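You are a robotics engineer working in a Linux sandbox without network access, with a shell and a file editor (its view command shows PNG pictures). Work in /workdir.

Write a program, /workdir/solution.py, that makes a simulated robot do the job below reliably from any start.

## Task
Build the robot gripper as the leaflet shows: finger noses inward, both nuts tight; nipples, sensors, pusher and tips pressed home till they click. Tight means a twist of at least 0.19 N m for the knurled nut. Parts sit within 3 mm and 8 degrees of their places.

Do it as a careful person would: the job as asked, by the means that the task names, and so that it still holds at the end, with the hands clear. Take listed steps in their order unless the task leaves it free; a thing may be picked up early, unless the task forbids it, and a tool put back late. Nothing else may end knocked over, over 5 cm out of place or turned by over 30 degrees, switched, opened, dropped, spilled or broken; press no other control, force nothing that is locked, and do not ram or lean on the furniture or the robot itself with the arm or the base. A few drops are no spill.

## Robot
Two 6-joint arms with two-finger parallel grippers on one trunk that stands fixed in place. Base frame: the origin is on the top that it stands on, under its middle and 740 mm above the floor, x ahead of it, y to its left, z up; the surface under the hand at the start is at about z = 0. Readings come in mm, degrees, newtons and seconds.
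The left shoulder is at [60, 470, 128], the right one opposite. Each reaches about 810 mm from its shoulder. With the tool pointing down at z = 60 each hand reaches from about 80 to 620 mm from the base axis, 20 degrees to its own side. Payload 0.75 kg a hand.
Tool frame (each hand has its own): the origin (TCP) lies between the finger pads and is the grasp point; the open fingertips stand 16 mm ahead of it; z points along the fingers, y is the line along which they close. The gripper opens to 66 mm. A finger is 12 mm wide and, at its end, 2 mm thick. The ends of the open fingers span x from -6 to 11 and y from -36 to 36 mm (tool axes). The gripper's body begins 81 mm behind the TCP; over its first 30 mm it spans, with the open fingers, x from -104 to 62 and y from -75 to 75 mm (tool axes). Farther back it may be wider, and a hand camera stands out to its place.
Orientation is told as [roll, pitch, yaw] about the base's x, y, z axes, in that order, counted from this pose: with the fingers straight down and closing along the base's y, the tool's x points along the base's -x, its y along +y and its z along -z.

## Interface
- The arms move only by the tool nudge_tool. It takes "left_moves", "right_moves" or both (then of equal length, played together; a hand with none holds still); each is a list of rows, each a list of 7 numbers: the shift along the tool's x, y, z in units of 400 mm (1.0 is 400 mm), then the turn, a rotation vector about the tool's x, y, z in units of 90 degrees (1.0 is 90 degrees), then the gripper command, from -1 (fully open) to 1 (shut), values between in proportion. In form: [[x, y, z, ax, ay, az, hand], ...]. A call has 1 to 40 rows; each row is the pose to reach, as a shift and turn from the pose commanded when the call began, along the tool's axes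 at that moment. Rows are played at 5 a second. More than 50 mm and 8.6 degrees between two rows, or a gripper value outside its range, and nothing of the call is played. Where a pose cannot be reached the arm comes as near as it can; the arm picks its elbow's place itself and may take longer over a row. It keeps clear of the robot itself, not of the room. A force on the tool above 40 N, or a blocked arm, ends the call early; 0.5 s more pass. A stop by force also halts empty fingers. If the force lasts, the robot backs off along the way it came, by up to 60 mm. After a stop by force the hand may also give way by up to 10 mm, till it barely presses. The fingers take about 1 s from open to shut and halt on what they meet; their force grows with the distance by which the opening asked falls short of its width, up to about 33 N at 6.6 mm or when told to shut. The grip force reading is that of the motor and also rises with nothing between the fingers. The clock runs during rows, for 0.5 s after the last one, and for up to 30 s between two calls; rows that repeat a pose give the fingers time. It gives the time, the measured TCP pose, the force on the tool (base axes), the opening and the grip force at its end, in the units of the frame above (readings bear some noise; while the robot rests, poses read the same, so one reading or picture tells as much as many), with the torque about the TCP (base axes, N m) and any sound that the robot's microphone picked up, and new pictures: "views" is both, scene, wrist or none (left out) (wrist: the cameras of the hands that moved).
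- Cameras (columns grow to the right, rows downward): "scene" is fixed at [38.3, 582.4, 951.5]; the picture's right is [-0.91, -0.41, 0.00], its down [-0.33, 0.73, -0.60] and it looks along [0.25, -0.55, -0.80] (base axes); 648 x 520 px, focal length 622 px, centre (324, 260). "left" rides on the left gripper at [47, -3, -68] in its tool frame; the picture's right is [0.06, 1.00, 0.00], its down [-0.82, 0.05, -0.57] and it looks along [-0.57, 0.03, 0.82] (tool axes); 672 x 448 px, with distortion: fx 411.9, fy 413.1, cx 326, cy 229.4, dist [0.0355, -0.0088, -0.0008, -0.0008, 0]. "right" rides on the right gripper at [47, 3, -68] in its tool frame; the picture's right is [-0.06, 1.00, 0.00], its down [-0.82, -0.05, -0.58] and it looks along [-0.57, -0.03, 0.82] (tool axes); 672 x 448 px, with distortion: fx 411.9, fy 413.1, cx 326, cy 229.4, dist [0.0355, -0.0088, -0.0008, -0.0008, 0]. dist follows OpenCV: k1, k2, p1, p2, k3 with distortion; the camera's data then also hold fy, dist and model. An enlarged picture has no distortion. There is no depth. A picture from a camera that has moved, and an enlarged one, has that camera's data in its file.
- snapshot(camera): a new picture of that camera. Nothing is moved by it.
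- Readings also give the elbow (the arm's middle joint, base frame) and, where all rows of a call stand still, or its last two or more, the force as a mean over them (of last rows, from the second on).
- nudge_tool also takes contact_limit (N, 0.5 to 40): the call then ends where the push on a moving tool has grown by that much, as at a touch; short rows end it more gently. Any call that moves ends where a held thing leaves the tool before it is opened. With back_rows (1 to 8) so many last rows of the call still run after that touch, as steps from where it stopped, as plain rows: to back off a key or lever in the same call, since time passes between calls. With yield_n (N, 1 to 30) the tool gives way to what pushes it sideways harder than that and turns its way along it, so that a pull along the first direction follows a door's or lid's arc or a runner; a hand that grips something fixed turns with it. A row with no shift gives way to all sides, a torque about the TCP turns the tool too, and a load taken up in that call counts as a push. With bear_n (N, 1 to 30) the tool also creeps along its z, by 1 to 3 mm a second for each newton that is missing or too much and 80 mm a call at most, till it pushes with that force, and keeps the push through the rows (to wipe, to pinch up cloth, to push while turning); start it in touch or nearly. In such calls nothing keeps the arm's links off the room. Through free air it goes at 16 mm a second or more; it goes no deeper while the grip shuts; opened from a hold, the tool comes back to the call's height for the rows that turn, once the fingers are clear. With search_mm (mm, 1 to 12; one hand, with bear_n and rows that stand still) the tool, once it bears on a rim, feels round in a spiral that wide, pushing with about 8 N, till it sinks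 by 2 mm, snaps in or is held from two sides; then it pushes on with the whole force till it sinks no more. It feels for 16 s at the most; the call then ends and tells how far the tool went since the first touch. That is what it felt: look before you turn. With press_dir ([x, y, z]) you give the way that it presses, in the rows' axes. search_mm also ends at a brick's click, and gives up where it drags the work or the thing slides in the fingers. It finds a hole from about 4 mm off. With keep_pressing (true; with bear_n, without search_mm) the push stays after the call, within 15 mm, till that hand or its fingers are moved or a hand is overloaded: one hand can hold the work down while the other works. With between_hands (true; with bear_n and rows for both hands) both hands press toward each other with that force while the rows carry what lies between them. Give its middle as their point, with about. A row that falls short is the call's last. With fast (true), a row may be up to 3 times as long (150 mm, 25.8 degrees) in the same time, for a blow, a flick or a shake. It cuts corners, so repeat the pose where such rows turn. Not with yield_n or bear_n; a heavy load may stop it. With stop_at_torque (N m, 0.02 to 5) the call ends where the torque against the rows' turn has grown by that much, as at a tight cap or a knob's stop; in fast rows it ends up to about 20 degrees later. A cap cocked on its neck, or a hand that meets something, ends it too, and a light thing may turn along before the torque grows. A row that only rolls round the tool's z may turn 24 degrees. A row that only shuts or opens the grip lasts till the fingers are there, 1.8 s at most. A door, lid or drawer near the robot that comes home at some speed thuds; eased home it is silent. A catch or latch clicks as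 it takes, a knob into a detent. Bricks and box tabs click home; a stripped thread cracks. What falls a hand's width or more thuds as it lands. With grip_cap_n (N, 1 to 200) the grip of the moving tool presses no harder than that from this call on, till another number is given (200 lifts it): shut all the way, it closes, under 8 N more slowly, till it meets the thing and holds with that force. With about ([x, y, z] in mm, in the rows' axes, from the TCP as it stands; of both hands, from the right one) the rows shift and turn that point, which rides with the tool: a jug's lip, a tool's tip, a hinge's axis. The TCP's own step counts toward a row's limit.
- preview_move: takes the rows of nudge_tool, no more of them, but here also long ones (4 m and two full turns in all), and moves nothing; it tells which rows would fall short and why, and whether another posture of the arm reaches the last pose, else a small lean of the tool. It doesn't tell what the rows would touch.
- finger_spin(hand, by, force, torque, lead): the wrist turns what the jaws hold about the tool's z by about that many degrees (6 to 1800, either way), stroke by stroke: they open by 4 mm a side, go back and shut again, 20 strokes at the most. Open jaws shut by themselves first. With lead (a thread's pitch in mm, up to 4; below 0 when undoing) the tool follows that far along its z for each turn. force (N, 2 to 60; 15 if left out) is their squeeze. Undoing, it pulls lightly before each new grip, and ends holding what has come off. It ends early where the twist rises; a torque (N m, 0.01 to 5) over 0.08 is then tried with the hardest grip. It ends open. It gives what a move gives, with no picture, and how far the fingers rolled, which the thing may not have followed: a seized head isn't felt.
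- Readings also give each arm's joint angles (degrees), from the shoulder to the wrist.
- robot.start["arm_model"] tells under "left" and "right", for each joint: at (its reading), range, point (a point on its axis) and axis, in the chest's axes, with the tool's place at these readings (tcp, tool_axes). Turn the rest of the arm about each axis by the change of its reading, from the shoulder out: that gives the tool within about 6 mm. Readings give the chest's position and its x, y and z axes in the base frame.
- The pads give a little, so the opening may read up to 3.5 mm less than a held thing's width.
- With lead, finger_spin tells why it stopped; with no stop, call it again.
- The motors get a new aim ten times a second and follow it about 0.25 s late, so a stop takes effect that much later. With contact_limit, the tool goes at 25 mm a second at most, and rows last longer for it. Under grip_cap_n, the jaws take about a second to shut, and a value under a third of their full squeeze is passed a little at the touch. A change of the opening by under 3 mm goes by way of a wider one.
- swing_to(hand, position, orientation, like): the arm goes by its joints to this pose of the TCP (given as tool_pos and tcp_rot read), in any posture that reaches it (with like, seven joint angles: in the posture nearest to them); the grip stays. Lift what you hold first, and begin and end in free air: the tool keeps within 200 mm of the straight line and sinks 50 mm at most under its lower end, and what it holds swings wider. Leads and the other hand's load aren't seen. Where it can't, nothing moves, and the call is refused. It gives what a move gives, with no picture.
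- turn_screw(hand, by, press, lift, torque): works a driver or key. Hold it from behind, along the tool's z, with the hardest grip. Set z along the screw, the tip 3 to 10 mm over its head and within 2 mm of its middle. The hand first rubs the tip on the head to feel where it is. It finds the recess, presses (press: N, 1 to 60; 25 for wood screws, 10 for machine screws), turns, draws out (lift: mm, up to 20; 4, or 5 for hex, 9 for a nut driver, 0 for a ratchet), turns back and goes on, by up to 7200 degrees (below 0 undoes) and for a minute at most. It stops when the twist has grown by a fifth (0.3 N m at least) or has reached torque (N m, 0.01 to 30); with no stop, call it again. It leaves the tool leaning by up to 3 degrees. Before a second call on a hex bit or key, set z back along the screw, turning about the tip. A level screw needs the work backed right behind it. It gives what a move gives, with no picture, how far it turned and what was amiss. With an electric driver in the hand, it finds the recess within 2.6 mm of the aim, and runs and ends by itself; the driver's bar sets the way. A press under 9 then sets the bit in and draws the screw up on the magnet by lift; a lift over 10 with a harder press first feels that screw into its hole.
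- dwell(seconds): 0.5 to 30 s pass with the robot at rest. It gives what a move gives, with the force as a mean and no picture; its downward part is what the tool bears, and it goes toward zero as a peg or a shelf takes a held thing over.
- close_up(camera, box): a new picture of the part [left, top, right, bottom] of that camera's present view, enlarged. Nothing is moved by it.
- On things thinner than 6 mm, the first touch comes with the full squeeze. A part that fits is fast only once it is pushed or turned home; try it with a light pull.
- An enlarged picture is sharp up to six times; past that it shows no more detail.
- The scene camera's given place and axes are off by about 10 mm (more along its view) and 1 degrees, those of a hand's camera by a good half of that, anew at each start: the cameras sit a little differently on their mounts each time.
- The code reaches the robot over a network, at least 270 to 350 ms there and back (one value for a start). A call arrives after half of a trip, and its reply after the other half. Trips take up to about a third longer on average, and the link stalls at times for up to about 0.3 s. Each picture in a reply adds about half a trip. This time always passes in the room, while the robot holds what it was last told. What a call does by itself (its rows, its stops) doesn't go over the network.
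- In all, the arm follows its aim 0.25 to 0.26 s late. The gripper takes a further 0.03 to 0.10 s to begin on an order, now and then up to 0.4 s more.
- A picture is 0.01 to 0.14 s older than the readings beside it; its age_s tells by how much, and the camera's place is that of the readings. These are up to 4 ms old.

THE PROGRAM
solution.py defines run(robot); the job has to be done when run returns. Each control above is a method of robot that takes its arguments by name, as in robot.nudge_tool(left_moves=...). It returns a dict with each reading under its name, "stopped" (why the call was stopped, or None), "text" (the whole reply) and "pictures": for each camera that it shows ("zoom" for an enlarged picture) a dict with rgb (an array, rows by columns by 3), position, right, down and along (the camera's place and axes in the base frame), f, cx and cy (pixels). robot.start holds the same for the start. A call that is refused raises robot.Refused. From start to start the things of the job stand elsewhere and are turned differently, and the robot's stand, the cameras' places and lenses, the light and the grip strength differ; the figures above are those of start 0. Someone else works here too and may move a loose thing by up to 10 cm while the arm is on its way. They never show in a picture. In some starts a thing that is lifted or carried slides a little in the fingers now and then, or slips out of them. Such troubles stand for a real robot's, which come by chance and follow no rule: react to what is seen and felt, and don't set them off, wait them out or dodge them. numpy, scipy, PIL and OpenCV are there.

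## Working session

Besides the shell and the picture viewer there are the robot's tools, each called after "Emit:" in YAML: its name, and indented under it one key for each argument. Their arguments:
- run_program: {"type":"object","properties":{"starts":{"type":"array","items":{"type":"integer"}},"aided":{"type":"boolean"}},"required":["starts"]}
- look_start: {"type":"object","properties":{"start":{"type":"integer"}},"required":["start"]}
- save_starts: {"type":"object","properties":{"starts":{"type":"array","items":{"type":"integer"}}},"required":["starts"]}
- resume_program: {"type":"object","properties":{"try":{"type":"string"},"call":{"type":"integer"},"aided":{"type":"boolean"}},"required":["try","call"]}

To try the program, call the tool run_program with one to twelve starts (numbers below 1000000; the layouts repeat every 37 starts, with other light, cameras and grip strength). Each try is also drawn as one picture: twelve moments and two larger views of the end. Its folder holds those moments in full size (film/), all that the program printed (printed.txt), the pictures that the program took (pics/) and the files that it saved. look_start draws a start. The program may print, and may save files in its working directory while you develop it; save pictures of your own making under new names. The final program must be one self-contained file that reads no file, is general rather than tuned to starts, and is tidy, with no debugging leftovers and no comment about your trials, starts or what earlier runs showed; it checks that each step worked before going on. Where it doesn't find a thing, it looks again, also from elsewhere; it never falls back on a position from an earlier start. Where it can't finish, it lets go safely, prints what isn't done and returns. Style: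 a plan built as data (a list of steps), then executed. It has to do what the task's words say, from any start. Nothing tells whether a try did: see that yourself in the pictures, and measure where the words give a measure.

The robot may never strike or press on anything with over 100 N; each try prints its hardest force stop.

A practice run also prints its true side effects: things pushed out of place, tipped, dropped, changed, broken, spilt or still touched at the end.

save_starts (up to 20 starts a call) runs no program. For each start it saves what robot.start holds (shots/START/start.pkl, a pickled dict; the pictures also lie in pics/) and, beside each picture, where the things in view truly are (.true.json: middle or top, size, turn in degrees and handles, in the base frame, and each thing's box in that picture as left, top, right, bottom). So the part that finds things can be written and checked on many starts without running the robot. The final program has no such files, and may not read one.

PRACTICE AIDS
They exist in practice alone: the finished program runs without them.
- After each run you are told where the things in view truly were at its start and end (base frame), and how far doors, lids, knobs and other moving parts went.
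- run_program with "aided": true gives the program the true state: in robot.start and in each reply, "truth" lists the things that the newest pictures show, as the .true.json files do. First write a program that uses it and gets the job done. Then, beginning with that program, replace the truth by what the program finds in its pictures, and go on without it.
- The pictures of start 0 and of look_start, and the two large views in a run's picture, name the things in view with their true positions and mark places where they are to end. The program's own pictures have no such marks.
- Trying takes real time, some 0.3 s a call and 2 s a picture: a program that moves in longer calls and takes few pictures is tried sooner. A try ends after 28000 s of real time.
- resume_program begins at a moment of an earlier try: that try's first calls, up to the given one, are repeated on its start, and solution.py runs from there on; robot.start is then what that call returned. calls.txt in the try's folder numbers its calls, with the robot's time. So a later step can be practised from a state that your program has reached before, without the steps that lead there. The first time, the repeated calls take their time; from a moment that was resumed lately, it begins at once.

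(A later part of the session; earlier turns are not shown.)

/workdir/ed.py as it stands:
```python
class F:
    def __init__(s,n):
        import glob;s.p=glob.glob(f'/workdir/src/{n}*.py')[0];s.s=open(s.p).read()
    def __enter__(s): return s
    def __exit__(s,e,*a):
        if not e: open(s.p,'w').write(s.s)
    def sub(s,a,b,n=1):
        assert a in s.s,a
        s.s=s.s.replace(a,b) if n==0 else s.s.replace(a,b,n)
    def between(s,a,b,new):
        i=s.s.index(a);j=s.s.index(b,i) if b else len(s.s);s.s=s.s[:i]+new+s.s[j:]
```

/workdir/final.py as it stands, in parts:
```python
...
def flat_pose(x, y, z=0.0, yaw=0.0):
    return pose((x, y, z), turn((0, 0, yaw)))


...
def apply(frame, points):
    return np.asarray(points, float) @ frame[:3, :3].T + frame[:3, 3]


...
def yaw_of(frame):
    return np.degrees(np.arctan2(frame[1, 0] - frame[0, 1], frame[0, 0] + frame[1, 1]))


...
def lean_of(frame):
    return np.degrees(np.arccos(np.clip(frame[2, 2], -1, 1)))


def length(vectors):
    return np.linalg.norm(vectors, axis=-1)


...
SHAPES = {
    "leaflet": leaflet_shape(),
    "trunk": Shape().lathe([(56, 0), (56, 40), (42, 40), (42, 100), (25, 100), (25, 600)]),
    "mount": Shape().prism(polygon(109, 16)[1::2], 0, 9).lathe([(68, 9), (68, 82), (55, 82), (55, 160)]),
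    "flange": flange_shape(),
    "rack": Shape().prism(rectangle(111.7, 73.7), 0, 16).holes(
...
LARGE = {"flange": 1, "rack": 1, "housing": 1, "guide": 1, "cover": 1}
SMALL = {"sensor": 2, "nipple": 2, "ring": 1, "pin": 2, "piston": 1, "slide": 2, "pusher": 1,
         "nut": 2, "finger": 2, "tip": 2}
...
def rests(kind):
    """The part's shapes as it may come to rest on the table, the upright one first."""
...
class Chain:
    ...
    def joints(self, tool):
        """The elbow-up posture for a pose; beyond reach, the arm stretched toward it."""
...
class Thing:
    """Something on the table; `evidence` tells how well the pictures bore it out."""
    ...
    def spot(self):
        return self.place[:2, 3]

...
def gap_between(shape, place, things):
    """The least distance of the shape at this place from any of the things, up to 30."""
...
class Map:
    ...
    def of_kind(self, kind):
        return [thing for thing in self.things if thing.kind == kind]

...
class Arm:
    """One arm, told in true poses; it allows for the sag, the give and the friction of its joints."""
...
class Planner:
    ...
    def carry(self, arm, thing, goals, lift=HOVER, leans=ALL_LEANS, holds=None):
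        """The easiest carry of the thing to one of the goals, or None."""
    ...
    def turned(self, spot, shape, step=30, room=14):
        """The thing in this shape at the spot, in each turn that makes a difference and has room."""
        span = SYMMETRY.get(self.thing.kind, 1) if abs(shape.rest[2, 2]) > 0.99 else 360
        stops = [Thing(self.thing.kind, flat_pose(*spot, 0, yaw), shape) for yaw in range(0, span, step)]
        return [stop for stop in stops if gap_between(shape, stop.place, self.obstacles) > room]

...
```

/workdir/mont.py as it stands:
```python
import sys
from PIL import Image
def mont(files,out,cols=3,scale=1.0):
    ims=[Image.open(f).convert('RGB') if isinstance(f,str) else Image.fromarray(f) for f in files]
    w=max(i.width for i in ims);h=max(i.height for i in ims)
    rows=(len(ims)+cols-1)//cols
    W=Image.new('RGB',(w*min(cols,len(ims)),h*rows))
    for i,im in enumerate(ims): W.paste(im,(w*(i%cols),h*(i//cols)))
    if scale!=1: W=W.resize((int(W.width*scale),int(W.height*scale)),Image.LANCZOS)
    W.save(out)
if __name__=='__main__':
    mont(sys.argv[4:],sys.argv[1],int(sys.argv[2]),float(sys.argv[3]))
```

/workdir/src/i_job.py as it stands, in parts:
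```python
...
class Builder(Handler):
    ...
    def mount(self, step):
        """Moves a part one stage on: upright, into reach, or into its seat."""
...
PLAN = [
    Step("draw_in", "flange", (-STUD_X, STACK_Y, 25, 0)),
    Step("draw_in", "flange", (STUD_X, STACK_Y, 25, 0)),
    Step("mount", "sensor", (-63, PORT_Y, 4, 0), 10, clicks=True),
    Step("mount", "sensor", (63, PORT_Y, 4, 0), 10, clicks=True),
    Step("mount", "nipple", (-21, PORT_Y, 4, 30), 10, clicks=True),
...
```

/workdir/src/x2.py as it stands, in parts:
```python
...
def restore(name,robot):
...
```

View /tmp/a.png

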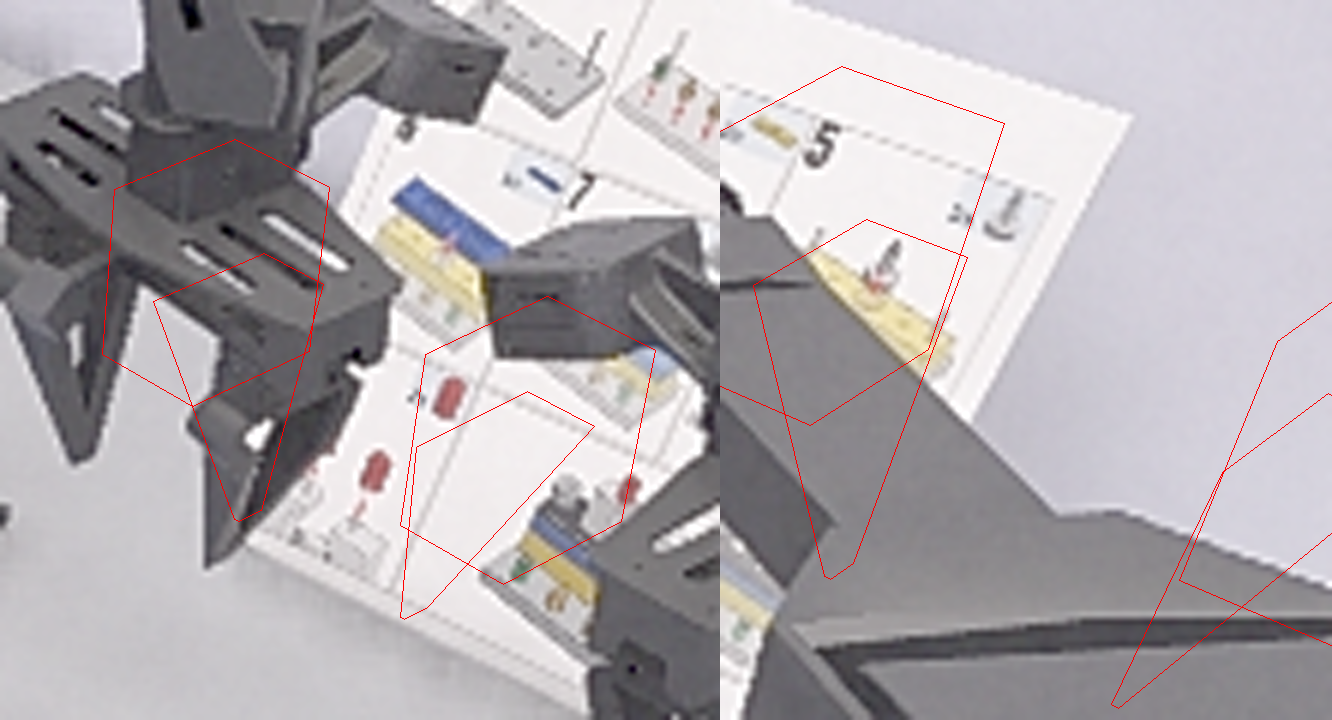

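```bash
cd /workdir && cp -r src src_old5 && python3 - <<'E'
from ed import F
with F('h_') as f:
    f.sub("side * (opening / 2 + 27)), -81, -27)","side * (opening / 2 + 27)), -81, -42)")
with F('i_') as f:
    f.sub("""TIGHT = 0.19  # N m
""","""TIGHT = 0.19  # N m
FREE_RUN = 5.7 * 360  # how far a nut on its six turns of thread is sure to run freely
""")
    f.sub("""        self.done = set()
""","""        self.done, self.turned = set(), Counter()
""")
    f.sub("""            run = min((height - 1.0) * 360, high - arm.joints[5])
            if run > 15 and not slips:
""","""            run = min(height * 360, FREE_RUN - self.turned[step], high - arm.joints[5])
            self.turned[step] += high - arm.joints[5]
            if run > 15 and not slips:
""")
E
cat > mc2.py <<'E'
from dev import *
import random,time
log=lambda *a:0
seed=int(sys.argv[1]);random.seed(seed);rng=np.random.default_rng(seed)
def held_off(s,t):
    hand=apply(t,(0,0,-50))[:2]
    return length(hand)<100 or length(hand-s.chain.shoulder[:2])<148
Arm.is_held_off=held_off
kinds=sys.argv[3].split(',')
files=[]
for lg in glob.glob('runs/05[036]_*/log.txt')+glob.glob('runs/04[56]_*/log.txt'):
    for l in open(lg):
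        w=l.split()
        if l.startswith('=== STEP') and w[3]=='mount' and w[6]=='1' and (w[4] in kinds or kinds==['small'] and w[4] in SMALL): files.append((lg[:-7]+f's{w[8]}.pkl',w[4]))
print(len(files))
for it in range(int(sys.argv[2])):
    f,kind=random.choice(files)
    try: b=restore(f,None)
    except Exception as e: continue
    step=next(s for s in PLAN if s.kind==kind and s.action=='mount' and s not in b.done)
    if not b.table.of_kind(step.kind) or not b.table.of_kind('flange'): continue
    th=random.choice(b.table.of_kind(step.kind));b.table.things.remove(th)
    for _ in range(50):
        sh=SHAPES[th.kind] if th.kind not in ('sensor','nipple','pin') or rng.random()<0.5 else random.choice(rests(th.kind))
        a=rng.random()*6.28;p=th.spot+rng.uniform(45,100)*np.array([np.cos(a),np.sin(a)])
        new=Thing(th.kind,flat_pose(*p,0,rng.uniform(-180,180) if th.kind not in LARGE else yaw_of(th.place)+rng.uniform(-20,20)),sh)
        if gap_between(sh,new.place,b.table.everything)>5 and p[0]>60: break
    else: continue
    b.table.things.append(new);t=time.time();trail=[];ok=False
    g0=gap_between(sh,new.place,[x for x in b.table.everything if x is not new]);first=new
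    near=min((x for x in b.table.everything if x is not new),key=lambda x:gap_between(sh,first.place,[x])).kind
    for o in b.table.of_kind(kind):
        if o is not new: b.table.things.remove(o)
    class Done(Exception): pass
    def pick(thing,carry): trail.append((thing.kind,round(lean_of(thing.body)),*thing.spot.round().tolist()));b.table.things.remove(thing)
    def set_down(g): b.table.things.append(Thing(g.kind,flat_pose(*g.spot,0,yaw_of(g.body))) if lean_of(g.body)<35 else g)
    def insert(*a): raise Done
    def drag(thing,carry): trail.append(('DRAG',*thing.spot.round().tolist()));thing.place=carry.goal.place
    b.pick,b.set_down,b.insert,b.drag=pick,set_down,insert,drag
    try:
        for n in range(8): b.mount(step)
    except Done: ok=True
    except Mishap: pass
    print('OK ' if ok else 'BAD',kind,round(lean_of(first.body)),first.spot.round(),round(yaw_of(first.place)),len(trail),trail[1:3] if 'DRAG' not in str(trail) else trail,'gap',round(g0),near,round(time.time()-t),f,flush=True)
E
(timeout 400 python3 mc2.py 1 400 housing,guide,cover > /tmp/mc1.txt 2>&1 &); timeout 400 python3 mc2.py 2 400 small > /tmp/mc2.txt 2>&1; grep -c OK /tmp/mc1.txt /tmp/mc2.txt; grep -v ^OK /tmp/mc1.txt /tmp/mc2.txt | cut -c1-200
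```

```text
/tmp/mc1.txt:398
/tmp/mc2.txt:143
/tmp/mc1.txt:122
/tmp/mc1.txt:## 0 cover 0 [316. 355.] left direct cost 4.7 lean 10 joints [-17.   1. 134. -14.  46.  99.] [-56.  39.  63.   7.  72. -46.]
/tmp/mc1.txt:## 0 guide 0 [160. 214.] left direct cost 3.2 lean 0 joints [-69.   0. 134.   0.  46.  10.] [-55.  27.  85.   0.  68.  45.]
/tmp/mc1.txt:## 0 guide 0 [289. 407.] left direct cost 3.3 lean 0 joints [-15.  -6. 141.   0.  45. -58.] [-47.  29.  82.   0.  69.  -6.]
/tmp/mc1.txt:## 0 guide 0 [251. 410.] left direct cost 3.6 lean 0 joints [-18. -13. 148.   0.  44.  60.] [-51.  31.  78.   0.  71.  47.]
/tmp/mc1.txt:## 0 cover 0 [245. 401.] left direct cost 3.7 lean 0 joints [-20. -13. 149.   0.  44. -47.] [-45.  24.  87.   0.  69.  35.]
/tmp/mc1.txt:## 0 housing 0 [201. 258.] left direct cost 1.9 lean 0 joints [-57.  -4. 137.   0.  47.  43.] [-46.  25.  92.   0.  63.  23.]
/tmp/mc1.txt:## 0 housing 0 [101. 186.] left direct cost 1.9 lean 0 joints [-82.   1. 131.   0.  48. -26.] [-47.  30.  83.   0.  67.  38.]
/tmp/mc1.txt:## 0 cover 0 [370. 426.] left direct cost 3.5 lean 0 joints [ -8.   6. 126.   0.  48.  58.] [-48.  29.  78.   0.  72.  44.]
/tmp/mc1.txt:## 0 housing 0 [ 80. 251.] left direct cost 2.1 lean 0 joints [-84. -10. 144.   0.  46. -57.] [-73.  24.  94.   0.  63. -31.]
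/tmp/mc1.txt:## 0 housing 0 [184. 171.] left direct cost 2.1 lean 0 joints [-68.   7. 123.   0.  50.  73.] [-66.  31.  81.   0.  68.  64.]
/tmp/mc1.txt:## 0 guide 0 [397. 170.] left direct cost 3.4 lean 0 joints [-41.  28.  92.   0.  61. -60.] [-65.  22.  93.   0.  65. -63.]
/tmp/mc1.txt:## 0 cover 0 [509. 338.] left direct cost 4.3 lean 0 joints [ -16.   30.   88.    0.   62. -115.] [-58.  36.  67.   0.  77. -38.]
/tmp/mc1.txt:## 0 housing 0 [131. 168.] left direct cost 1.8 lean 0 joints [-77.   5. 126.   0.  50.  -4.] [-47.  30.  83.   0.  67.  38.]
/tmp/mc1.txt:## 0 housing 0 [138. 139.] left direct cost 1.8 lean 0 joints [-77.   9. 119.   0.  51.  -5.] [-47.  30.  83.   0.  67.  38.]
/tmp/mc1.txt:## 0 guide 0 [154. 175.] left direct cost 3.2 lean 0 joints [-72.   6. 126.   0.  48.  -9.] [-55.  27.  84.   0.  69.  45.]
/tmp/mc1.txt:## 0 guide 0 [115. 289.] left direct cost 3.8 lean 0 joints [-72. -15. 151.   0.  45. -83.] [-71.  21.  95.   0.  64. -57.]
/tmp/mc1.txt:## 0 guide 0 [342. 360.] left direct cost 3.3 lean 0 joints [-22.   5. 128.   0.  47.  38.] [-48.  30.  79.   0.  70.  44.]
/tmp/mc1.txt:## 0 cover 0 [390. 225.] left direct cost 4.4 lean 10 joints [-32.  19. 108. -12.  49.  69.] [-61.  36.  68.  -4.  67.  25.]
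/tmp/mc1.txt:## 0 cover 0 [275. 276.] left direct cost 3.3 lean 0 joints [-42.   3. 131.   0.  46. -13.] [-55.  23.  89.   0.  68. -38.]
/tmp/mc1.txt:## 0 guide 0 [144. 270.] left direct cost 3.4 lean 0 joints [-67.  -9. 145.   0.  44.  17.] [-55.  27.  84.   0.  69.  45.]
/tmp/mc1.txt:## 0 cover 0 [401. 183.] left direct cost 5.3 lean 20 joints [-31.  25.  99. -24.  56.  96.] [-81.  37.  68.  10.  58. -30.]
/tmp/mc1.txt:## 0 housing 0 [ 94. 179.] left direct cost 2.1 lean 0 joints [-83.   2. 130.   0.  48. -89.] [-52.  30.  83.   0.  67.  48.]
/tmp/mc1.txt:## 0 housing 0 [369. -71.] right direct cost 3.8 lean 0 joints [ 52.  37.  74.   0.  69. -19.] [ 75.  46.  55.   0.  80. -91.]
/tmp/mc1.txt:## 0 cover 0 [259. 234.] left direct cost 4.1 lean 0 joints [-50.   6. 127.   0.  47. -14.] [-55.  23.  89.   0.  68. -38.]
/tmp/mc1.txt:## 0 cover 0 [425. 344.] left direct cost 3.5 lean 0 joints [-19.  17. 109.   0.  53. -50.] [-55.  26.  83.   0.  70.  45.]
/tmp/mc1.txt:## 0 cover 0 [400. 255.] left direct cost 3.5 lean 0 joints [-33.  20. 105.   0.  55.  62.] [-66.  23.  89.   0.  68. -71.]
/tmp/mc1.txt:## 0 housing 0 [179. 292.] left direct cost 2.0 lean 0 joints [-56. -11. 145.   0.  46.  -7.] [-48.  31.  80.   0.  68.  44.]
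/tmp/mc1.txt:## 0 guide 0 [432. 361.] left direct cost 3.3 lean 0 joints [-17.  17. 109.   0.  54.  86.] [-45.  25.  88.   0.  67.  35.]
/tmp/mc1.txt:## 0 housing 0 [164. 253.] left direct cost 3.3 lean 10 joints [-65. -13. 147.   1.  36.  -6.] [-56.  40.  65.   8.  67. -47.]
/tmp/mc1.txt:## 0 guide 0 [311. 228.] left direct cost 3.3 lean 0 joints [-44.  12. 118.   0.  51.  41.] [-58.  36.  68.   0.  75. -38.]
/tmp/mc1.txt:## 0 cover 0 [418. 445.] left direct cost 3.4 lean 0 joints [ -4.  13. 116.   0.  51. -88.] [-47.  28.  81.   0.  71.  -6.]
/tmp/mc1.txt:## 0 housing 0 [ 90. 193.] left [170. -12.] cost 4.6 lean 0 joints [-83.  -1. 133.   0.  48. -85.] [-77.  35.  78.   0.  68.  13.]
/tmp/mc1.txt:## 0 housing 0 [170. -12.] right direct cost 1.9 lean 0 joints [ 77.  30.  85.   0.  64. -13.] [52. 27. 89.  0. 65. 61.]
/tmp/mc1.txt:## 0 guide 0 [306. 269.] left direct cost 3.3 lean 0 joints [-39.   7. 125.   0.  48. -48.] [-65.  22.  93.   0.  65. -63.]
/tmp/mc1.txt:## 0 guide 0 [289. 244.] left direct cost 5.5 lean 20 joints [-32.   5. 130. -29.  44.  98.] [-81.  37.  69.  10.  56. -30.]
/tmp/mc1.txt:## 0 guide 0 [325. 189.] left direct cost 3.4 lean 0 joints [-46.  17. 109.   0.  54. -70.] [-65.  22.  93.   0.  65. -63.]
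/tmp/mc1.txt:## 0 cover 0 [448. 407.] left direct cost 3.6 lean 0 joints [-10.  18. 108.   0.  54.  83.] [-51.  30.  78.   0.  72.  47.]
/tmp/mc1.txt:## 0 housing 0 [ 95. 295.] left direct cost 2.8 lean 0 joints [-80. -19. 152.   0.  47.  68.] [-55.  25.  92.   0.  63. -38.]
/tmp/mc1.txt:## 0 housing 0 [ 81. 181.] left direct cost 2.0 lean 0 joints [-86.   1. 130.   0.  48. -44.] [-48.  31.  80.   0.  68.  44.]
/tmp/mc1.txt:## 0 cover 0 [508. 342.] left direct cost 3.5 lean 0 joints [-16.  30.  88.   0.  62.  75.] [-52.  28.  81.   0.  71.  48.]
/tmp/mc1.txt:## 0 cover 0 [395. 281.] left direct cost 3.2 lean 0 joints [-30.  17. 109.   0.  53.  14.] [-55.  23.  90.   0.  68. -38.]
/tmp/mc1.txt:## 0 guide 0 [284. 294.] left direct cost 3.3 lean 0 joints [-38.   2. 132.   0.  46. -79.] [-47.  30.  79.   0.  71.  -4.]
/tmp/mc1.txt:## 0 guide 0 [382. 436.] left direct cost 3.3 lean 0 joints [ -6.   8. 124.   0.  49.  79.] [-45.  25.  88.   0.  67.  35.]
/tmp/mc1.txt:## 0 guide 0 [135. 168.] left direct cost 4.5 lean 10 joints [-82.   4. 130.  14.  43. -77.] [-61.  37.  69.  -4.  66.  26.]
/tmp/mc1.txt:## 0 housing 0 [138. 334.] left direct cost 5.8 lean 0 joints [-59. -24. 156.   0.  48. -71.] [-66.  25.  91.   0.  64. -71.]
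/tmp/mc1.txt:## 0 guide 0 [295. 502.] left direct cost 3.2 lean 0 joints [  8.  -6. 141.   0.  45. -46.] [-61.  10. 112.   0.  59.   8.]
/tmp/mc1.txt:## 0 guide 0 [324. 352.] left direct cost 3.6 lean 0 joints [-25.   2. 131.   0.  47.  66.] [-51.  31.  78.   0.  71.  47.]
/tmp/mc1.txt:## 0 guide 0 [250. 219.] left [170. -12.] cost 5.8 lean 0 joints [-53.   6. 125.   0.  48.  48.] [-77.  35.  78.   0.  67.  13.]
/tmp/mc1.txt:## 0 guide 0 [170. -12.] right direct cost 3.2 lean 0 joints [ 77.  31.  86.   0.  63. -13.] [52. 25. 87.  0. 67. 61.]
/tmp/mc1.txt:## 0 cover 0 [432.  84.] left direct cost 5.1 lean 10 joints [-43.  39.  72.  -9.  63.  57.] [-58.  35.  69.  -6.  68.  36.]
/tmp/mc1.txt:## 0 cover 0 [413.  80.] left direct cost 6.1 lean 10 joints [-45.  36.  77.  -8.  59.  48.] [-58.  35.  69.  -6.  68.  36.]
/tmp/mc1.txt:## 0 guide 0 [245. 224.] left direct cost 3.2 lean 0 joints [-53.   5. 127.   0.  48.  64.] [-73.  23.  92.   0.  65. -31.]
/tmp/mc1.txt:## 0 guide 0 [296. 233.] left direct cost 5.5 lean 20 joints [-34.   5. 130. -29.  39.  84.] [-81.  37.  69.  10.  56. -29.]
/tmp/mc1.txt:## 0 guide 0 [348. 430.] left direct cost 3.1 lean 0 joints [ -8.   3. 130.   0.  47.  -8.] [-44.  29.  81.   0.  70.  25.]
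/tmp/mc1.txt:## 0 cover 0 [462. 305.] left direct cost 6.2 lean 20 joints [-31.  22. 104.  25.  52. -91.] [-48.  19.  98. -20.  53.  63.]
/tmp/mc1.txt:## 0 cover 0 [418. 161.] left direct cost 4.3 lean 0 joints [-41.  31.  86.   0.  63.  48.] [-59.  11. 107.   0.  62. -60.]
/tmp/mc1.txt:## 0 guide 0 [300. 365.] left direct cost 3.3 lean 0 joints [-23.  -2. 137.   0.  45. -79.] [-47.  30.  79.   0.  71.  -4.]
/tmp/mc1.txt:## 0 cover 0 [471. 206.] left [398. 348.] cost 10.5 lean 35 joints [ -47.   37.   83.   37.   70. -114.] [ -0.  15. 122. -46.  53. 122.]
/tmp/mc1.txt:## 0 cover 0 [398. 348.] left direct cost 3.5 lean 0 joints [-20.  13. 116.   0.  51.  70.] [-66.  23.  89.   0.  68. -72.]
/tmp/mc1.txt:## 0 guide 0 [199. 209.] left direct cost 4.6 lean 10 joints [-68.   2. 132.  14.  45. -90.] [-61.  37.  69.  -4.  66.  26.]
/tmp/mc1.txt:## 0 guide 0 [282. 394.] left direct cost 3.4 lean 0 joints [-19.  -6. 142.   0.  45.  38.] [-48.  30.  79.   0.  70.  44.]
/tmp/mc1.txt:## 0 cover 0 [405. 295.] left direct cost 3.4 lean 0 joints [-27.  18. 109.   0.  53.  39.] [-51.  30.  78.   0.  72.  47.]
/tmp/mc1.txt:## 0 guide 0 [324. 269.] left direct cost 3.5 lean 0 joints [-38.   9. 122.   0.  49.  67.] [-54.  35.  71.   0.  74. -60.]
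/tmp/mc1.txt:## 0 guide 0 [163. 196.] left direct cost 3.2 lean 0 joints [-69.   3. 130.   0.  47.  14.] [-55.  27.  84.   0.  69.  45.]
/tmp/mc1.txt:## 0 housing 0 [107. 209.] left direct cost 1.8 lean 0 joints [-80.  -2. 135.   0.  47.  -5.] [-47.  30.  83.   0.  67.  -6.]
/tmp/mc1.txt:## 0 housing 0 [186. 256.] left direct cost 1.9 lean 0 joints [-60.  -5. 138.   0.  47.   2.] [-48.  31.  80.   0.  68.  44.]
/tmp/mc1.txt:## 0 housing 0 [112. 232.] left direct cost 2.0 lean 0 joints [-77.  -6. 140.   0.  47. -70.] [-73.  24.  93.   0.  63. -31.]
/tmp/mc1.txt:## 0 cover 0 [484. 269.] left direct cost 3.5 lean 0 joints [-26.  31.  87.   0.  63.  64.] [-59.  11. 107.   0.  62. -60.]
/tmp/mc1.txt:## 0 guide 0 [233. 342.] left direct cost 3.3 lean 0 joints [-36. -10. 146.   0.  44. -32.] [-50.  22.  93.   0.  65. -14.]
/tmp/mc1.txt:## 0 guide 0 [273. 221.] left direct cost 4.2 lean 0 joints [-50.   9. 122.   0.  49.  18.] [ -60.   41.   59.    0.   79. -148.]
/tmp/mc1.txt:## 0 cover 0 [403. 220.] left direct cost 5.3 lean 20 joints [-27.  20. 107. -26.  49.  88.] [-81.  37.  68.  10.  58. -30.]
/tmp/mc1.txt:## 0 housing 0 [107. 208.] left direct cost 1.9 lean 0 joints [-80.  -2. 135.   0.  47.  28.] [-49.  27.  87.   0.  65.  40.]
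/tmp/mc1.txt:## 0 guide 0 [290. 442.] left direct cost 3.2 lean 0 joints [ -7.  -7. 142.   0.  45. -20.] [-50.  22.  93.   0.  65. -14.]
/tmp/mc1.txt:## 0 guide 0 [280. 411.] left direct cost 3.6 lean 0 joints [-14.  -8. 143.   0.  44. -87.] [-47.  29.  81.   0.  70.  39.]
/tmp/mc1.txt:## 0 guide 0 [378. 519.] left direct cost 3.4 lean 0 joints [  8.   7. 124.   0.  48.  88.] [-55.  23.  91.   0.  66. -38.]
/tmp/mc1.txt:## 0 guide 0 [336. 393.] left direct cost 3.4 lean 0 joints [-16.   2. 132.   0.  46.  77.] [-59.  12. 108.   0.  60. -60.]
/tmp/mc1.txt:## 0 guide 0 [311. 386.] left direct cost 3.3 lean 0 joints [-19.  -1. 136.   0.  46.  46.] [-55.  24.  90.   0.  66. -38.]
/tmp/mc1.txt:## 0 housing 0 [257. 286.] left direct cost 2.0 lean 0 joints [-43.  -2. 134.   0.  48.  50.] [-55.  28.  86.   0.  66.  45.]
/tmp/mc1.txt:## 0 cover 0 [511. 502.] left direct cost 3.3 lean 0 joints [ 4. 28. 92.  0. 60. 53.] [-46.  23.  90.   0.  68.  23.]
/tmp/mc1.txt:## 0 housing 0 [122. 307.] left direct cost 3.1 lean 0 joints [-68. -20. 152.   0.  47. -55.] [-52.  30.  83.   0.  67.  48.]
/tmp/mc1.txt:## 0 cover 0 [353. 309.] left direct cost 3.4 lean 0 joints [-29.  10. 121.   0.  49.  49.] [-61.  35.  69.   0.  76.  21.]
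/tmp/mc1.txt:## 0 guide 0 [329. 304.] left direct cost 4.3 lean 0 joints [-32.   7. 125.   0.  48.  41.] [ -60.   42.   59.    0.   79. -148.]
/tmp/mc1.txt:## 0 cover 0 [385. 178.] left direct cost 4.4 lean 10 joints [-39.  21. 104.  -9.  48.  45.] [-61.  36.  68.  -4.  67.  25.]
/tmp/mc1.txt:## 0 guide 0 [310. 247.] left direct cost 3.5 lean 0 joints [-42.   9. 121.   0.  49.  75.] [-47.  30.  79.   0.  71.  -4.]
/tmp/mc1.txt:## 0 cover 0 [462. 236.] left direct cost 4.4 lean 10 joints [-27.  26.  96.  -9.  51.  49.] [-58.  35.  69.  -6.  68.  36.]
/tmp/mc1.txt:## 0 cover 0 [397. 189.] left direct cost 6.5 lean 20 joints [-35.  18. 112. -20.  36.  50.] [-69.   7. 115.  24.  53. -84.]
/tmp/mc1.txt:## 0 guide 0 [352. 402.] left direct cost 3.3 lean 0 joints [-13.   4. 129.   0.  47. -74.] [-47.  29.  82.   0.  69.  -6.]
/tmp/mc1.txt:## 0 cover 0 [569. 444.] left direct cost 3.5 lean 0 joints [-3. 38. 73.  0. 69. 37.] [-46.  23.  90.   0.  68.  23.]
/tmp/mc1.txt:## 0 guide 0 [302. 212.] left [170. -12.] cost 5.8 lean 0 joints [-47.  12. 117.   0.  51.  52.] [-77.  35.  78.   0.  67.  13.]
/tmp/mc1.txt:## 0 guide 0 [170. -12.] right direct cost 3.2 lean 0 joints [ 77.  31.  86.   0.  63. -13.] [52. 25. 87.  0. 67. 61.]
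/tmp/mc1.txt:## 0 cover 0 [432. 328.] left direct cost 3.4 lean 0 joints [-21.  19. 106.   0.  54.  44.] [-58.  31.  75.   0.  74. -47.]
/tmp/mc1.txt:## 0 housing 0 [162. 154.] left direct cost 1.6 lean 0 joints [-72.   8. 121.   0.  51.   8.] [-51.  23.  94.   0.  62. -14.]
/tmp/mc1.txt:## 0 cover 0 [329. 289.] left direct cost 3.6 lean 0 joints [-34.   8. 124.   0.  48.  88.] [-55.  26.  84.   0.  70.  45.]
/tmp/mc1.txt:## 0 guide 0 [145. 286.] left direct cost 3.4 lean 0 joints [-65. -12. 148.   0.  44.   9.] [-55.  27.  85.   0.  68.  45.]
/tmp/mc1.txt:## 0 housing 0 [ 77. 203.] left direct cost 2.0 lean 0 joints [-87.  -2. 135.   0.  47.  45.] [-49.  27.  87.   0.  65.  41.]
/tmp/mc1.txt:## 0 housing 0 [148. 303.] left direct cost 2.3 lean 0 joints [-63. -17. 150.   0.  47.  64.] [-61.  22.  96.   0.  62.  31.]
/tmp/mc1.txt:## 0 housing 0 [374. -81.] right direct cost 3.9 lean 0 joints [ 51.  36.  76.   0.  69. -36.] [ 75.  46.  55.   0.  80. -92.]
/tmp/mc1.txt:## 0 housing 0 [149. 194.] left direct cost 1.9 lean 0 joints [-72.   1. 130.   0.  48.  43.] [-44.  30.  82.   0.  67.  25.]
/tmp/mc1.txt:## 0 guide 0 [247. 411.] left direct cost 3.6 lean 0 joints [-17. -14. 149.   0.  44. -66.] [-47.  29.  81.   0.  70.  39.]
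/tmp/mc1.txt:## 0 guide 0 [193. 360.] left direct cost 4.7 lean 0 joints [-41. -19. 154.   0.  45.  83.] [-59.  12. 108.   0.  60. -60.]
/tmp/mc1.txt:## 0 guide 0 [298.  88.] left direct cost 5.4 lean 20 joints [-53.  19. 109. -19.  37.  48.] [-81.  37.  69.  10.  56. -29.]
/tmp/mc1.txt:## 0 housing 0 [441. 454.] left direct cost 2.6 lean 0 joints [ -2.  16. 110.   0.  55. -38.] [ -60.   42.   61.    0.   77. -148.]
/tmp/mc1.txt:## 0 housing 0 [370. -29.] right direct cost 4.3 lean 0 joints [ 55.  44.  61.   0.  75. -18.] [ 75.  46.  55.   0.  80. -92.]
/tmp/mc1.txt:## 0 housing 0 [246. 156.] left direct cost 1.9 lean 0 joints [-60.  13. 113.   0.  53.  37.] [-44.  30.  82.   0.  67.  25.]
/tmp/mc1.txt:## 0 guide 0 [344. 392.] left direct cost 3.2 lean 0 joints [-15.   3. 130.   0.  47. -61.] [-47.  30.  79.   0.  71.  -4.]
/tmp/mc1.txt:## 0 guide 0 [200. 256.] left direct cost 3.4 lean 0 joints [-57.  -3. 138.   0.  45.  60.] [-61.  35.  70.   0.  74.  21.]
/tmp/mc1.txt:## 0 guide 0 [269. 358.] left direct cost 4.8 lean 10 joints [-20.  -7. 143. -14.  44.  94.] [-56.  39.  64.   7.  70. -47.]
/tmp/mc1.txt:## 0 cover 0 [396. 284.] left direct cost 3.7 lean 0 joints [-29.  17. 109.   0.  53.  33.] [-49.  25.  85.   0.  70.  40.]
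/tmp/mc1.txt:## 0 guide 0 [242. 238.] left [170. -12.] cost 5.8 lean 0 joints [-52.   3. 130.   0.  47.  49.] [-77.  35.  78.   0.  67.  13.]
< truncated lines 113-538 >
....] [78. 31. 87.  0. 63.  3.]
/tmp/mc2.txt:## 0 ring 0 [158. -12.] left direct cost 5.0 lean 0 joints [-78.  35.  79.   0.  66.  -3.] [-61.  23.  96.   0.  60.   1.]
/tmp/mc2.txt:## 0 ring 0 [ 265. -328.] right [134.   0.] cost 8.0 lean 0 joints [ 35.  -3. 139.   0.  45. -42.] [81. 32. 84.  0. 64. -9.]
/tmp/mc2.txt:## 0 ring 0 [134.   0.] left direct cost 4.9 lean 0 joints [-81.  32.  84.   0.  64.   9.] [-49.  28.  88.   0.  64.  -4.]
/tmp/mc2.txt:## 0 pin 90 [ 559. -221.] right [ 470. -384.] cost 6.2 lean 35 joints [ 40.  42.  74. -40.  61. -84.] [ 36.  28. 108. -61.  69. 133.]
/tmp/mc2.txt:## 0 pin 0 [ 470. -384.] right [158.   0.] cost 4.6 lean 0 joints [ 12.  21. 100.   0.  59.  -3.] [78. 32. 82.  0. 66.  3.]
/tmp/mc2.txt:## 0 pin 0 [158.   0.] left direct cost 2.3 lean 0 joints [-78.  32.  82.   0.  66.  -3.] [-48.  26.  91.   0.  63.  53.]
/tmp/mc2.txt:## 0 pin 0 [ 435. -164.] right [290.  12.] cost 5.0 lean 0 joints [39. 32. 81.  0. 67. -9.] [ 65.  42.  62.   0.  75. -10.]
/tmp/mc2.txt:## 0 pin 0 [290.  12.] left direct cost 2.4 lean 0 joints [-63.  38.  71.   0.  71. -33.] [-62.  18. 103.   0.  58.   7.]
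/tmp/mc2.txt:## 0 tip 0 [ 382. -258.] right [194. -24.] cost 4.3 lean 0 joints [ 33.  17. 109.   0.  54.   3.] [73. 30. 87.  0. 63. -2.]
/tmp/mc2.txt:## 0 tip 0 [194. -24.] left direct cost 2.1 lean 0 joints [-75.  38.  72.   0.  70.   0.] [-50.  19.  85.   0.  77.   2.]
/tmp/mc2.txt:## 0 sensor 0 [ 555. -297.] right [ 362. -192.] cost 7.8 lean 24 joints [10. 35. 79. 27. 62. 93.] [35. 33. 84. 14. 83. 31.]
/tmp/mc2.txt:## 0 sensor 0 [ 362. -192.] right direct cost 2.0 lean 0 joints [ 43.  20. 102.   0.  58.  -2.] [ 60.  19. 103.   0.  59.  -5.]
/tmp/mc2.txt:## 0 slide 0 [ 422. -136.] right direct cost 5.7 lean 10 joints [ 47.  33.  81. -11.  65.  87.] [ 60.  42.  57.   5.  73. -29.]
/tmp/mc2.txt:## 0 pin 0 [ 357. -247.] right direct cost 4.9 lean 20 joints [ 46.   8. 123. -26.  40.  74.] [61. 41. 66. -5. 53. 14.]
/tmp/mc2.txt:## 0 nipple 0 [585. -62.] right [ 98. 144.] cost 10.1 lean 44 joints [ 45.  48.  64. -41.  36.  61.] [ 77.  40.  79.  51.  37. -78.]
/tmp/mc2.txt:## 0 nipple 0 [ 98. 144.] left direct cost 2.8 lean 0 joints [-83.   7. 122.   0.  51. -23.] [-54.  28.  87.   0.  64.   2.]
/tmp/mc2.txt:## 0 ring 0 [ 436. -171.] right direct cost 5.1 lean 0 joints [ 39.  33.  83.   0.  64. -65.] [52. 28. 89.  0. 63.  1.]
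/tmp/mc2.txt:## 0 sensor 0 [480.  -6.] left direct cost 8.0 lean 20 joints [-48.  51.  49.  -4.  61.  11.] [-56.  13. 114.   1.  33.  -3.]
/tmp/mc2.txt:## 0 nipple 0 [ 291. -444.] right direct cost 3.1 lean 0 joints [  6.  -8. 141.   0.  47.  28.] [65. 35. 76.  0. 69.  7.]
/tmp/mc2.txt:## 0 tip 0 [158.   8.] left direct cost 2.0 lean 0 joints [-78.  31.  85.   0.  64.  14.] [-62.   6. 103.   0.  72.   8.]
/tmp/mc2.txt:## 0 nipple 0 [162. -49.] right direct cost 3.2 lean 0 joints [76. 23. 97.  0. 60. 73.] [ 64.  35.  76.   0.  69. -23.]
/tmp/mc2.txt:## 0 sensor 0 [484.  66.] left direct cost 4.6 lean 20 joints [-41.  40.  70.  -9.  52.  25.] [ -59.   14.  113.   24.   56. -104.]
/tmp/mc2.txt:## 0 nut 0 [ 431. -198.] right [158.  84.] cost 5.3 lean 12 joints [ 40.  24.  99. -10.  49.  48.] [ 79.  40.  69.   3.  59. -12.]
/tmp/mc2.txt:## 0 nut 0 [158.  84.] left direct cost 1.6 lean 0 joints [-76.  19. 106.   0.  56.  -1.] [-48.  34.  67.   0.  80.   3.]
/tmp/mc2.txt:## 0 sensor 0 [ 505. -326.] right direct cost 3.6 lean 0 joints [ 18.  29.  87.   0.  64. -68.] [63. 45. 58.  0. 78.  5.]
/tmp/mc2.txt:## 0 nut 0 [ 481. -164.] right direct cost 3.7 lean 20 joints [ 35.  28.  93.   4.  39. -10.] [63. 33. 70.  0. 57. -0.]
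/tmp/mc2.txt:## 0 tip 0 [ 416. -188.] right [194. -24.] cost 4.4 lean 0 joints [38. 28. 91.  0. 62.  7.] [73. 30. 87.  0. 63. -2.]
/tmp/mc2.txt:## 0 tip 0 [194. -24.] left direct cost 2.1 lean 0 joints [-75.  38.  72.   0.  70.   0.] [-47.  19.  83.   0.  77.  -7.]
/tmp/mc2.txt:## 0 tip 0 [ 329. -380.] right direct cost 3.2 lean 10 joints [ 19.  -4. 139.  -2.  35.   9.] [74. 29. 69.  0. 72. -2.]
/tmp/mc2.txt:## 0 piston 0 [ 388. -340.] right direct cost 3.7 lean 0 joints [ 21.  10. 116.   0.  53.  80.] [ 71.  14. 105.   0.  61.   7.]
/tmp/mc2.txt:## 0 pin 90 [ 132. -179.] right [ 446. -420.] cost 4.9 lean 35 joints [102.   8. 134. -46.  52. -50.] [ 33.  29. 107. -54.  76. 137.]
/tmp/mc2.txt:## 0 pin 0 [ 446. -420.] right [230.  12.] cost 4.6 lean 0 joints [  7.  16. 107.   0.  56.   7.] [71. 37. 71.  0. 71. -4.]
/tmp/mc2.txt:## 0 pin 0 [230.  12.] left direct cost 2.3 lean 0 joints [-70.  33.  79.   0.  68.   5.] [-42.  24.  94.   0.  62.  27.]
/tmp/mc2.txt:## 0 nipple 0 [552. -94.] right [110.  96.] cost 7.5 lean 24 joints [38. 44. 64. -3. 49.  8.] [ 79.  37.  77.  20.  49. -52.]
/tmp/mc2.txt:## 0 nipple 0 [110.  96.] left direct cost 2.7 lean 0 joints [-82.  15. 110.   0.  55. -22.] [-51.  22.  97.   0.  60.   5.]
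/tmp/mc2.txt:## 0 nipple 0 [ 321. -116.] right direct cost 4.0 lean 0 joints [54. 25. 94.  0. 61. -7.] [66. 43. 61.  0. 76.  9.]
/tmp/mc2.txt:## 0 finger 0 [ 450. -290.] right direct cost 2.5 lean 0 joints [  25.   22.   98.    0.   60. -131.] [70. 33. 67.  0. 80. 19.]
/tmp/mc2.txt:BAD sensor 90 [ 642. -274.] -130 0 [] gap 8 finger 24 runs/046_start18/s80.pkl
/tmp/mc2.txt:## 0 finger 0 [ 524. -153.] right [146.  12.] cost 6.9 lean 12 joints [  38.   42.   62.  -10.   69. -124.] [75. 33. 77. 12. 73. 71.]
/tmp/mc2.txt:## 0 finger 0 [146.  12.] left direct cost 2.2 lean 0 joints [-79.  29.  86.   0.  65.  11.] [-59.  34.  64.   0.  81.  35.]
/tmp/mc2.txt:## 0 sensor 0 [315. 247.] left direct cost 3.9 lean 0 joints [-41.   9. 119.   0.  52. -31.] [-70.  28.  87.   0.  65. -23.]
/tmp/mc2.txt:## 0 sensor 90 [189.  17.] right [ 422. -420.] cost 10.0 lean 0 joints [75. 37. 76. -0. 67. 19.] [  8.  14. 114.   0.  52. -82.]
/tmp/mc2.txt:## 0 sensor 90 [ 422. -420.] right [ 446. -384.] cost 4.8 lean 35 joints [-12.  20. 115.  40.  60.  53.] [ -12.   28.  110.   57.   72. -136.]
/tmp/mc2.txt:## 0 sensor 0 [ 446. -384.] right [206.  48.] cost 5.0 lean 0 joints [ 13.  17. 106.   0.  57.  -2.] [74. 43. 62.  0. 76. 89.]
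/tmp/mc2.txt:## 0 sensor 0 [206.  48.] left direct cost 2.2 lean 0 joints [-71.  26.  92.   0.  62. -11.] [-47.  17. 105.   0.  58. -37.]
/tmp/mc2.txt:## 0 pin 0 [ 230. -143.] right [170. -48.] cost 5.2 lean 0 joints [ 62.  13. 112.   0.  55.  52.] [75. 24. 95.  0. 61.  0.]
/tmp/mc2.txt:## 0 pin 0 [170. -48.] left direct cost 2.5 lean 0 joints [-78.  41.  64.   0.  74.  -3.] [-45.  27.  90.   0.  63.  47.]
/tmp/mc2.txt:## 0 pin 0 [ 443. -377.] right direct cost 2.5 lean 0 joints [ 14.  17. 106.   0.  57.   9.] [57. 24. 95.  0. 62. 66.]
/tmp/mc2.txt:## 0 pin 0 [ 521. -112.] right direct cost 4.5 lean 20 joints [38. 38. 72. -0. 49.  0.] [67. 36. 75. -1. 49.  3.]
/tmp/mc2.txt:## 0 sensor 90 [150.  -6.] right [ 506. -420.] cost 7.9 lean 0 joints [ 79.  31.  86.  -0.  63. -54.] [  6.  27.  93.   0.  60. -54.]
/tmp/mc2.txt:## 0 sensor 90 [ 506. -420.] right [ 506. -420.] cost 4.9 lean 35 joints [ -9.  22. 111.  49.  45.  76.] [ -16.   31.  104.   63.   67. -129.]
/tmp/mc2.txt:## 0 sensor 0 [ 506. -420.] right [278.   0.] cost 4.8 lean 0 joints [ 6. 26. 92.  0. 62.  6.] [65. 39. 69.  0. 72.  5.]
/tmp/mc2.txt:## 0 sensor 0 [278.   0.] left direct cost 2.4 lean 0 joints [-65.  39.  69.   0.  72.  -5.] [-45.  12. 113.   0.  55. -39.]
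/tmp/mc2.txt:## 0 finger 0 [ 524. -207.] right [146.  12.] cost 6.9 lean 12 joints [  32.   33.   79.   -6.   56. -153.] [81. 42. 63. -2. 86. -9.]
/tmp/mc2.txt:## 0 finger 0 [146.  12.] left direct cost 2.2 lean 0 joints [-79.  29.  86.   0.  65.  11.] [-59.  34.  64.   0.  81.  35.]
/tmp/mc2.txt:## 0 nut 0 [502.  72.] left direct cost 3.9 lean 20 joints [-42.  41.  69.  -0.  50.   0.] [-45.   8. 109.   3.  43.  -9.]
/tmp/mc2.txt:## 0 nipple 0 [ 596. -116.] right [194.  12.] cost 9.1 lean 35 joints [ 29.  44.  67.  21.  38. -36.] [ 63.  26. 101.  46.  42. -89.]
/tmp/mc2.txt:## 0 nipple 0 [194.  12.] left direct cost 2.9 lean 0 joints [-74.  31.  83.   0.  65.  46.] [-49.  19. 102.   0.  58.   1.]
/tmp/mc2.txt:## 0 nipple 90 [190. -64.] right [ 386. -396.] cost 15.6 lean 0 joints [72. 24. 98. -0. 58. 46.] [ 13.  10. 120.  -0.  50.  13.]
/tmp/mc2.txt:## 0 nipple 90 [ 386. -396.] right [ 470. -420.] cost 8.8 lean 35 joints [ 9. 32. 92.  5. 90.  8.] [ -18.   27.  113.   64.   66. -134.]
/tmp/mc2.txt:## 0 nipple 0 [ 470. -420.] right [218. -24.] cost 5.4 lean 0 joints [  7.  20. 101.   0.  58.  22.] [70. 31. 84.  0. 65. 10.]
/tmp/mc2.txt:## 0 nipple 0 [218. -24.] left direct cost 3.0 lean 0 joints [-72.  39.  69.   0.  72. -12.] [-49.  19. 102.   0.  58.   1.]
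/tmp/mc2.txt:## 0 ring 0 [ 456. -280.] right [134.  36.] cost 7.5 lean 0 joints [ 26.  26.  95.   0.  59. -49.] [ 82.  39.  72.   0.  69. -23.]
/tmp/mc2.txt:## 0 ring 0 [134.  36.] left direct cost 4.8 lean 0 joints [-80.  26.  95.   0.  59.  -5.] [-58.  38.  70.   0.  71.   7.]
/tmp/mc2.txt:## 0 nipple 90 [161.  58.] left [374. 384.] cost 16.0 lean 0 joints [-76.  23. 100.   0.  57. -27.] [-15.   8. 123.   0.  49.  75.]
/tmp/mc2.txt:## 0 nipple 90 [374. 384.] left [374. 360.] cost 8.9 lean 35 joints [  7.  12. 127. -44.  55. -52.] [ 11.  19. 127. -61.  67. 144.]
/tmp/mc2.txt:## 0 nipple 0 [374. 360.] left direct cost 3.2 lean 0 joints [-19.   8. 121.   0.  51. -19.] [-66.  43.  61.   0.  76.  26.]
/tmp/mc2.txt:## 0 pusher 0 [361. -80.] right direct cost 4.0 lean 10 joints [ 48.  33.  82.  11.  63. -84.] [63. 36. 64.  1. 70. -5.]
/tmp/mc2.txt:## 0 pin 0 [ 312. -339.] right [230.  12.] cost 5.1 lean 0 joints [ 28.  -0. 131.   0.  49. -21.] [71. 37. 71.  0. 71. -4.]
/tmp/mc2.txt:## 0 pin 0 [230.  12.] left direct cost 2.4 lean 0 joints [-70.  33.  79.   0.  68.   5.] [-46.  38.  69.   0.  73.  23.]
/tmp/mc2.txt:## 0 piston 0 [ 176. -321.] right direct cost 3.5 lean 0 joints [ 52. -18. 149.   0.  48.  10.] [61. 37. 67.  0. 76. -4.]
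/tmp/mc2.txt:## 0 sensor 90 [439.  81.] left [458. 408.] cost 9.4 lean 35 joints [-50.  27. 102.  34.  21. 131.] [ 13.  36.  94. -46.  86. 137.]
/tmp/mc2.txt:## 0 sensor 0 [458. 408.] left direct cost 2.1 lean 0 joints [ -9.  19. 104.   0.  58.  -9.] [-49.  14. 110.   0.  56. -19.]
/tmp/mc2.txt:## 0 ring 0 [ 459. -506.] right direct cost 6.4 lean 0 joints [ -5.  20. 105.   0.  55.  -7.] [ 75.  46.  56.   0.  78. 133.]
/tmp/mc2.txt:## 0 nut 0 [ 275. -421.] right direct cost 1.8 lean 0 joints [ 13.  -9. 144.   0.  45.   1.] [ 62.   5. 111.   0.  64. -18.]
/tmp/mc2.txt:## 0 ring 0 [ 432. -555.] right direct cost 6.5 lean 0 joints [-13.  17. 110.   0.  53.  -2.] [ 75.  46.  56.   0.  78. 133.]
/tmp/mc2.txt:## 0 slide 0 [ 304. -154.] right direct cost 5.3 lean 10 joints [ 53.  13. 114.  -3.  44.  15.] [ 67.  42.  57.   4.  72. -22.]
/tmp/mc2.txt:## 0 nut 0 [ 526. -346.] right [170. -24.] cost 4.0 lean 0 joints [15. 33. 82.  0. 65.  3.] [76. 29. 89.  0. 62.  1.]
/tmp/mc2.txt:## 0 nut 0 [170. -24.] left direct cost 1.7 lean 0 joints [-77.  37.  74.   0.  69.  -2.] [-62.  12. 102.   0.  66. -14.]
/tmp/mc2.txt:## 0 finger 0 [ 140. -153.] right direct cost 4.1 lean 20 joints [ 88.   4. 128. -27.  46.  94.] [ 63.  36.  64.   6.  61. -18.]
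/tmp/mc2.txt:## 0 tip 0 [ 347. -247.] right [194. -24.] cost 4.4 lean 0 joints [ 38.  13. 114.   0.  52.   7.] [73. 30. 87.  0. 63. -2.]
/tmp/mc2.txt:## 0 tip 0 [194. -24.] left direct cost 2.1 lean 0 joints [-75.  38.  72.   0.  70.   0.] [-50.  20.  83.   0.  77.   2.]
/tmp/mc2.txt:## 0 ring 0 [205. -13.] left direct cost 5.1 lean 0 joints [-73.  37.  75.   0.  68.  21.] [-46.  26.  93.   0.  62.  -7.]
/tmp/mc2.txt:## 0 piston 0 [ 381. -164.] right [158. -24.] cost 5.3 lean 0 joints [44. 25. 93.  0. 62.  4.] [78. 27. 89.  0. 63.  3.]
/tmp/mc2.txt:## 0 piston 0 [158. -24.] left direct cost 3.1 lean 0 joints [-79.  36.  74.   0.  70.  11.] [-55.  27.  84.   0.  68.  -0.]
/tmp/mc2.txt:## 0 tip 0 [  61. -105.] right [170. -36.] cost 5.6 lean 0 joints [ 89.  13. 114.   0.  52. 115.] [76. 27. 92.  0. 61.  1.]
/tmp/mc2.txt:## 0 tip 0 [170. -36.] left direct cost 2.3 lean 0 joints [-78.  40.  70.   0.  71.  -3.] [-52.  33.  61.   0.  86.   3.]
/tmp/mc2.txt:## 0 nipple 0 [ 323. -388.] right direct cost 4.4 lean 10 joints [ 20.  -6. 140.  -7.  38.  31.] [ 51.  40.  67.   5.  64. -30.]
/tmp/mc2.txt:## 0 slide 0 [484.  30.] left direct cost 7.0 lean 20 joints [-46.  44.  62.  -0.  54.   1.] [-55.  23.  91.  21.  59. -74.]
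/tmp/mc2.txt:## 0 pin 0 [ 176. -398.] right [ 326. -204.] cost 8.6 lean 24 joints [ 34.  -8. 145.  -2.  67.  -3.] [42. 30. 90.  5. 84. 11.]
/tmp/mc2.txt:## 0 pin 0 [ 326. -204.] right direct cost 2.2 lean 0 joints [ 45.  14. 110.   0.  55.   0.] [ 77.  21. 100.   0.  60. -48.]
/tmp/mc2.txt:## 0 pin 90 [ 390. -136.] right [ 494. -408.] cost 5.4 lean 35 joints [30. 37. 84. 35. 73. 60.] [ 32.  29. 107. -63.  67. 131.]
/tmp/mc2.txt:## 0 pin 0 [ 494. -408.] right [134. -48.] cost 4.8 lean 0 joints [ 8. 24. 94.  0. 61. -7.] [80. 23. 97.  0. 60.  5.]
/tmp/mc2.txt:## 0 pin 0 [134. -48.] left direct cost 2.5 lean 0 joints [-82.  40.  67.   0.  73. -22.] [-45.  23.  96.   0.  61.  44.]
/tmp/mc2.txt:## 0 slide 0 [ 414. -152.] right direct cost 3.2 lean 0 joints [ 42.  31.  83.   0.  66. -22.] [58. 35. 68.  0. 77. 61.]
/tmp/mc2.txt:## 0 nipple 0 [ 217. -245.] right direct cost 5.2 lean 10 joints [ 62.  -3. 136. -14.  45.  85.] [ 63.  44.  59.   2.  67. -11.]
/tmp/mc2.txt:## 0 sensor 0 [146. -79.] right direct cost 2.4 lean 0 joints [ 78.  18. 104.   0.  57.   1.] [49. 43. 61.  0. 76. -2.]
/tmp/mc2.txt:## 0 pusher 0 [ 283. -310.] right direct cost 3.7 lean 0 joints [ 35.   0. 134.   0.  46.  19.] [ 76.  39.  58.   0.  82. 119.]
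/tmp/mc2.txt:## 0 sensor 0 [ 389. -368.] right [170. -24.] cost 4.6 lean 0 joints [ 17.  10. 118.   0.  53.  10.] [76. 28. 88.  0. 64.  1.]
/tmp/mc2.txt:## 0 sensor 0 [170. -24.] left direct cost 2.2 lean 0 joints [-77.  36.  73.   0.  70.  -2.] [-54.  15. 108.   0.  57. -14.]
/tmp/mc2.txt:## 0 nut 0 [  83. -306.] right direct cost 5.8 lean 20 joints [ 98.  -9. 147. -15.  59. 150.] [64. 40. 57. -3. 63.  8.]
/tmp/mc2.txt:## 0 nipple 0 [ 455. -326.] right direct cost 4.7 lean 10 joints [ 20.  16. 109.  -1.  45.   6.] [57. 44. 60. -4. 67. 22.]
/tmp/mc2.txt:## 0 tip 0 [ 545. -280.] right direct cost 3.2 lean 10 joints [22. 34. 81. -3. 56. 18.] [60. 26. 73. -1. 71.  5.]
/tmp/mc2.txt:## 0 finger 0 [139.  -4.] left direct cost 2.4 lean 0 joints [-81.  30.  81.   0.  68.  14.] [-44.  21.  84.   0.  75. -49.]
/tmp/mc2.txt:## 0 nut 0 [387. -44.] left direct cost 5.6 lean 20 joints [-55.  46.  61.  -9.  56.  27.] [-47.   5. 114.  -4.  42.  11.]
/tmp/mc2.txt:## 0 pin 0 [ 471. -197.] right direct cost 3.4 lean 10 joints [ 33.  28.  89.   3.  53. -15.] [ 79.  39.  68.   2.  63. -14.]
/tmp/mc2.txt:## 0 tip 0 [ 556. -129.] right [242.  24.] cost 6.8 lean 24 joints [35. 41. 71. -3. 44.  6.] [ 76.  31.  89. -24.  46.  61.]
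/tmp/mc2.txt:## 0 tip 0 [242.  24.] left direct cost 2.1 lean 0 joints [-68.  33.  82.   0.  65.   7.] [-46.  29.  68.   0.  83.  -5.]
```

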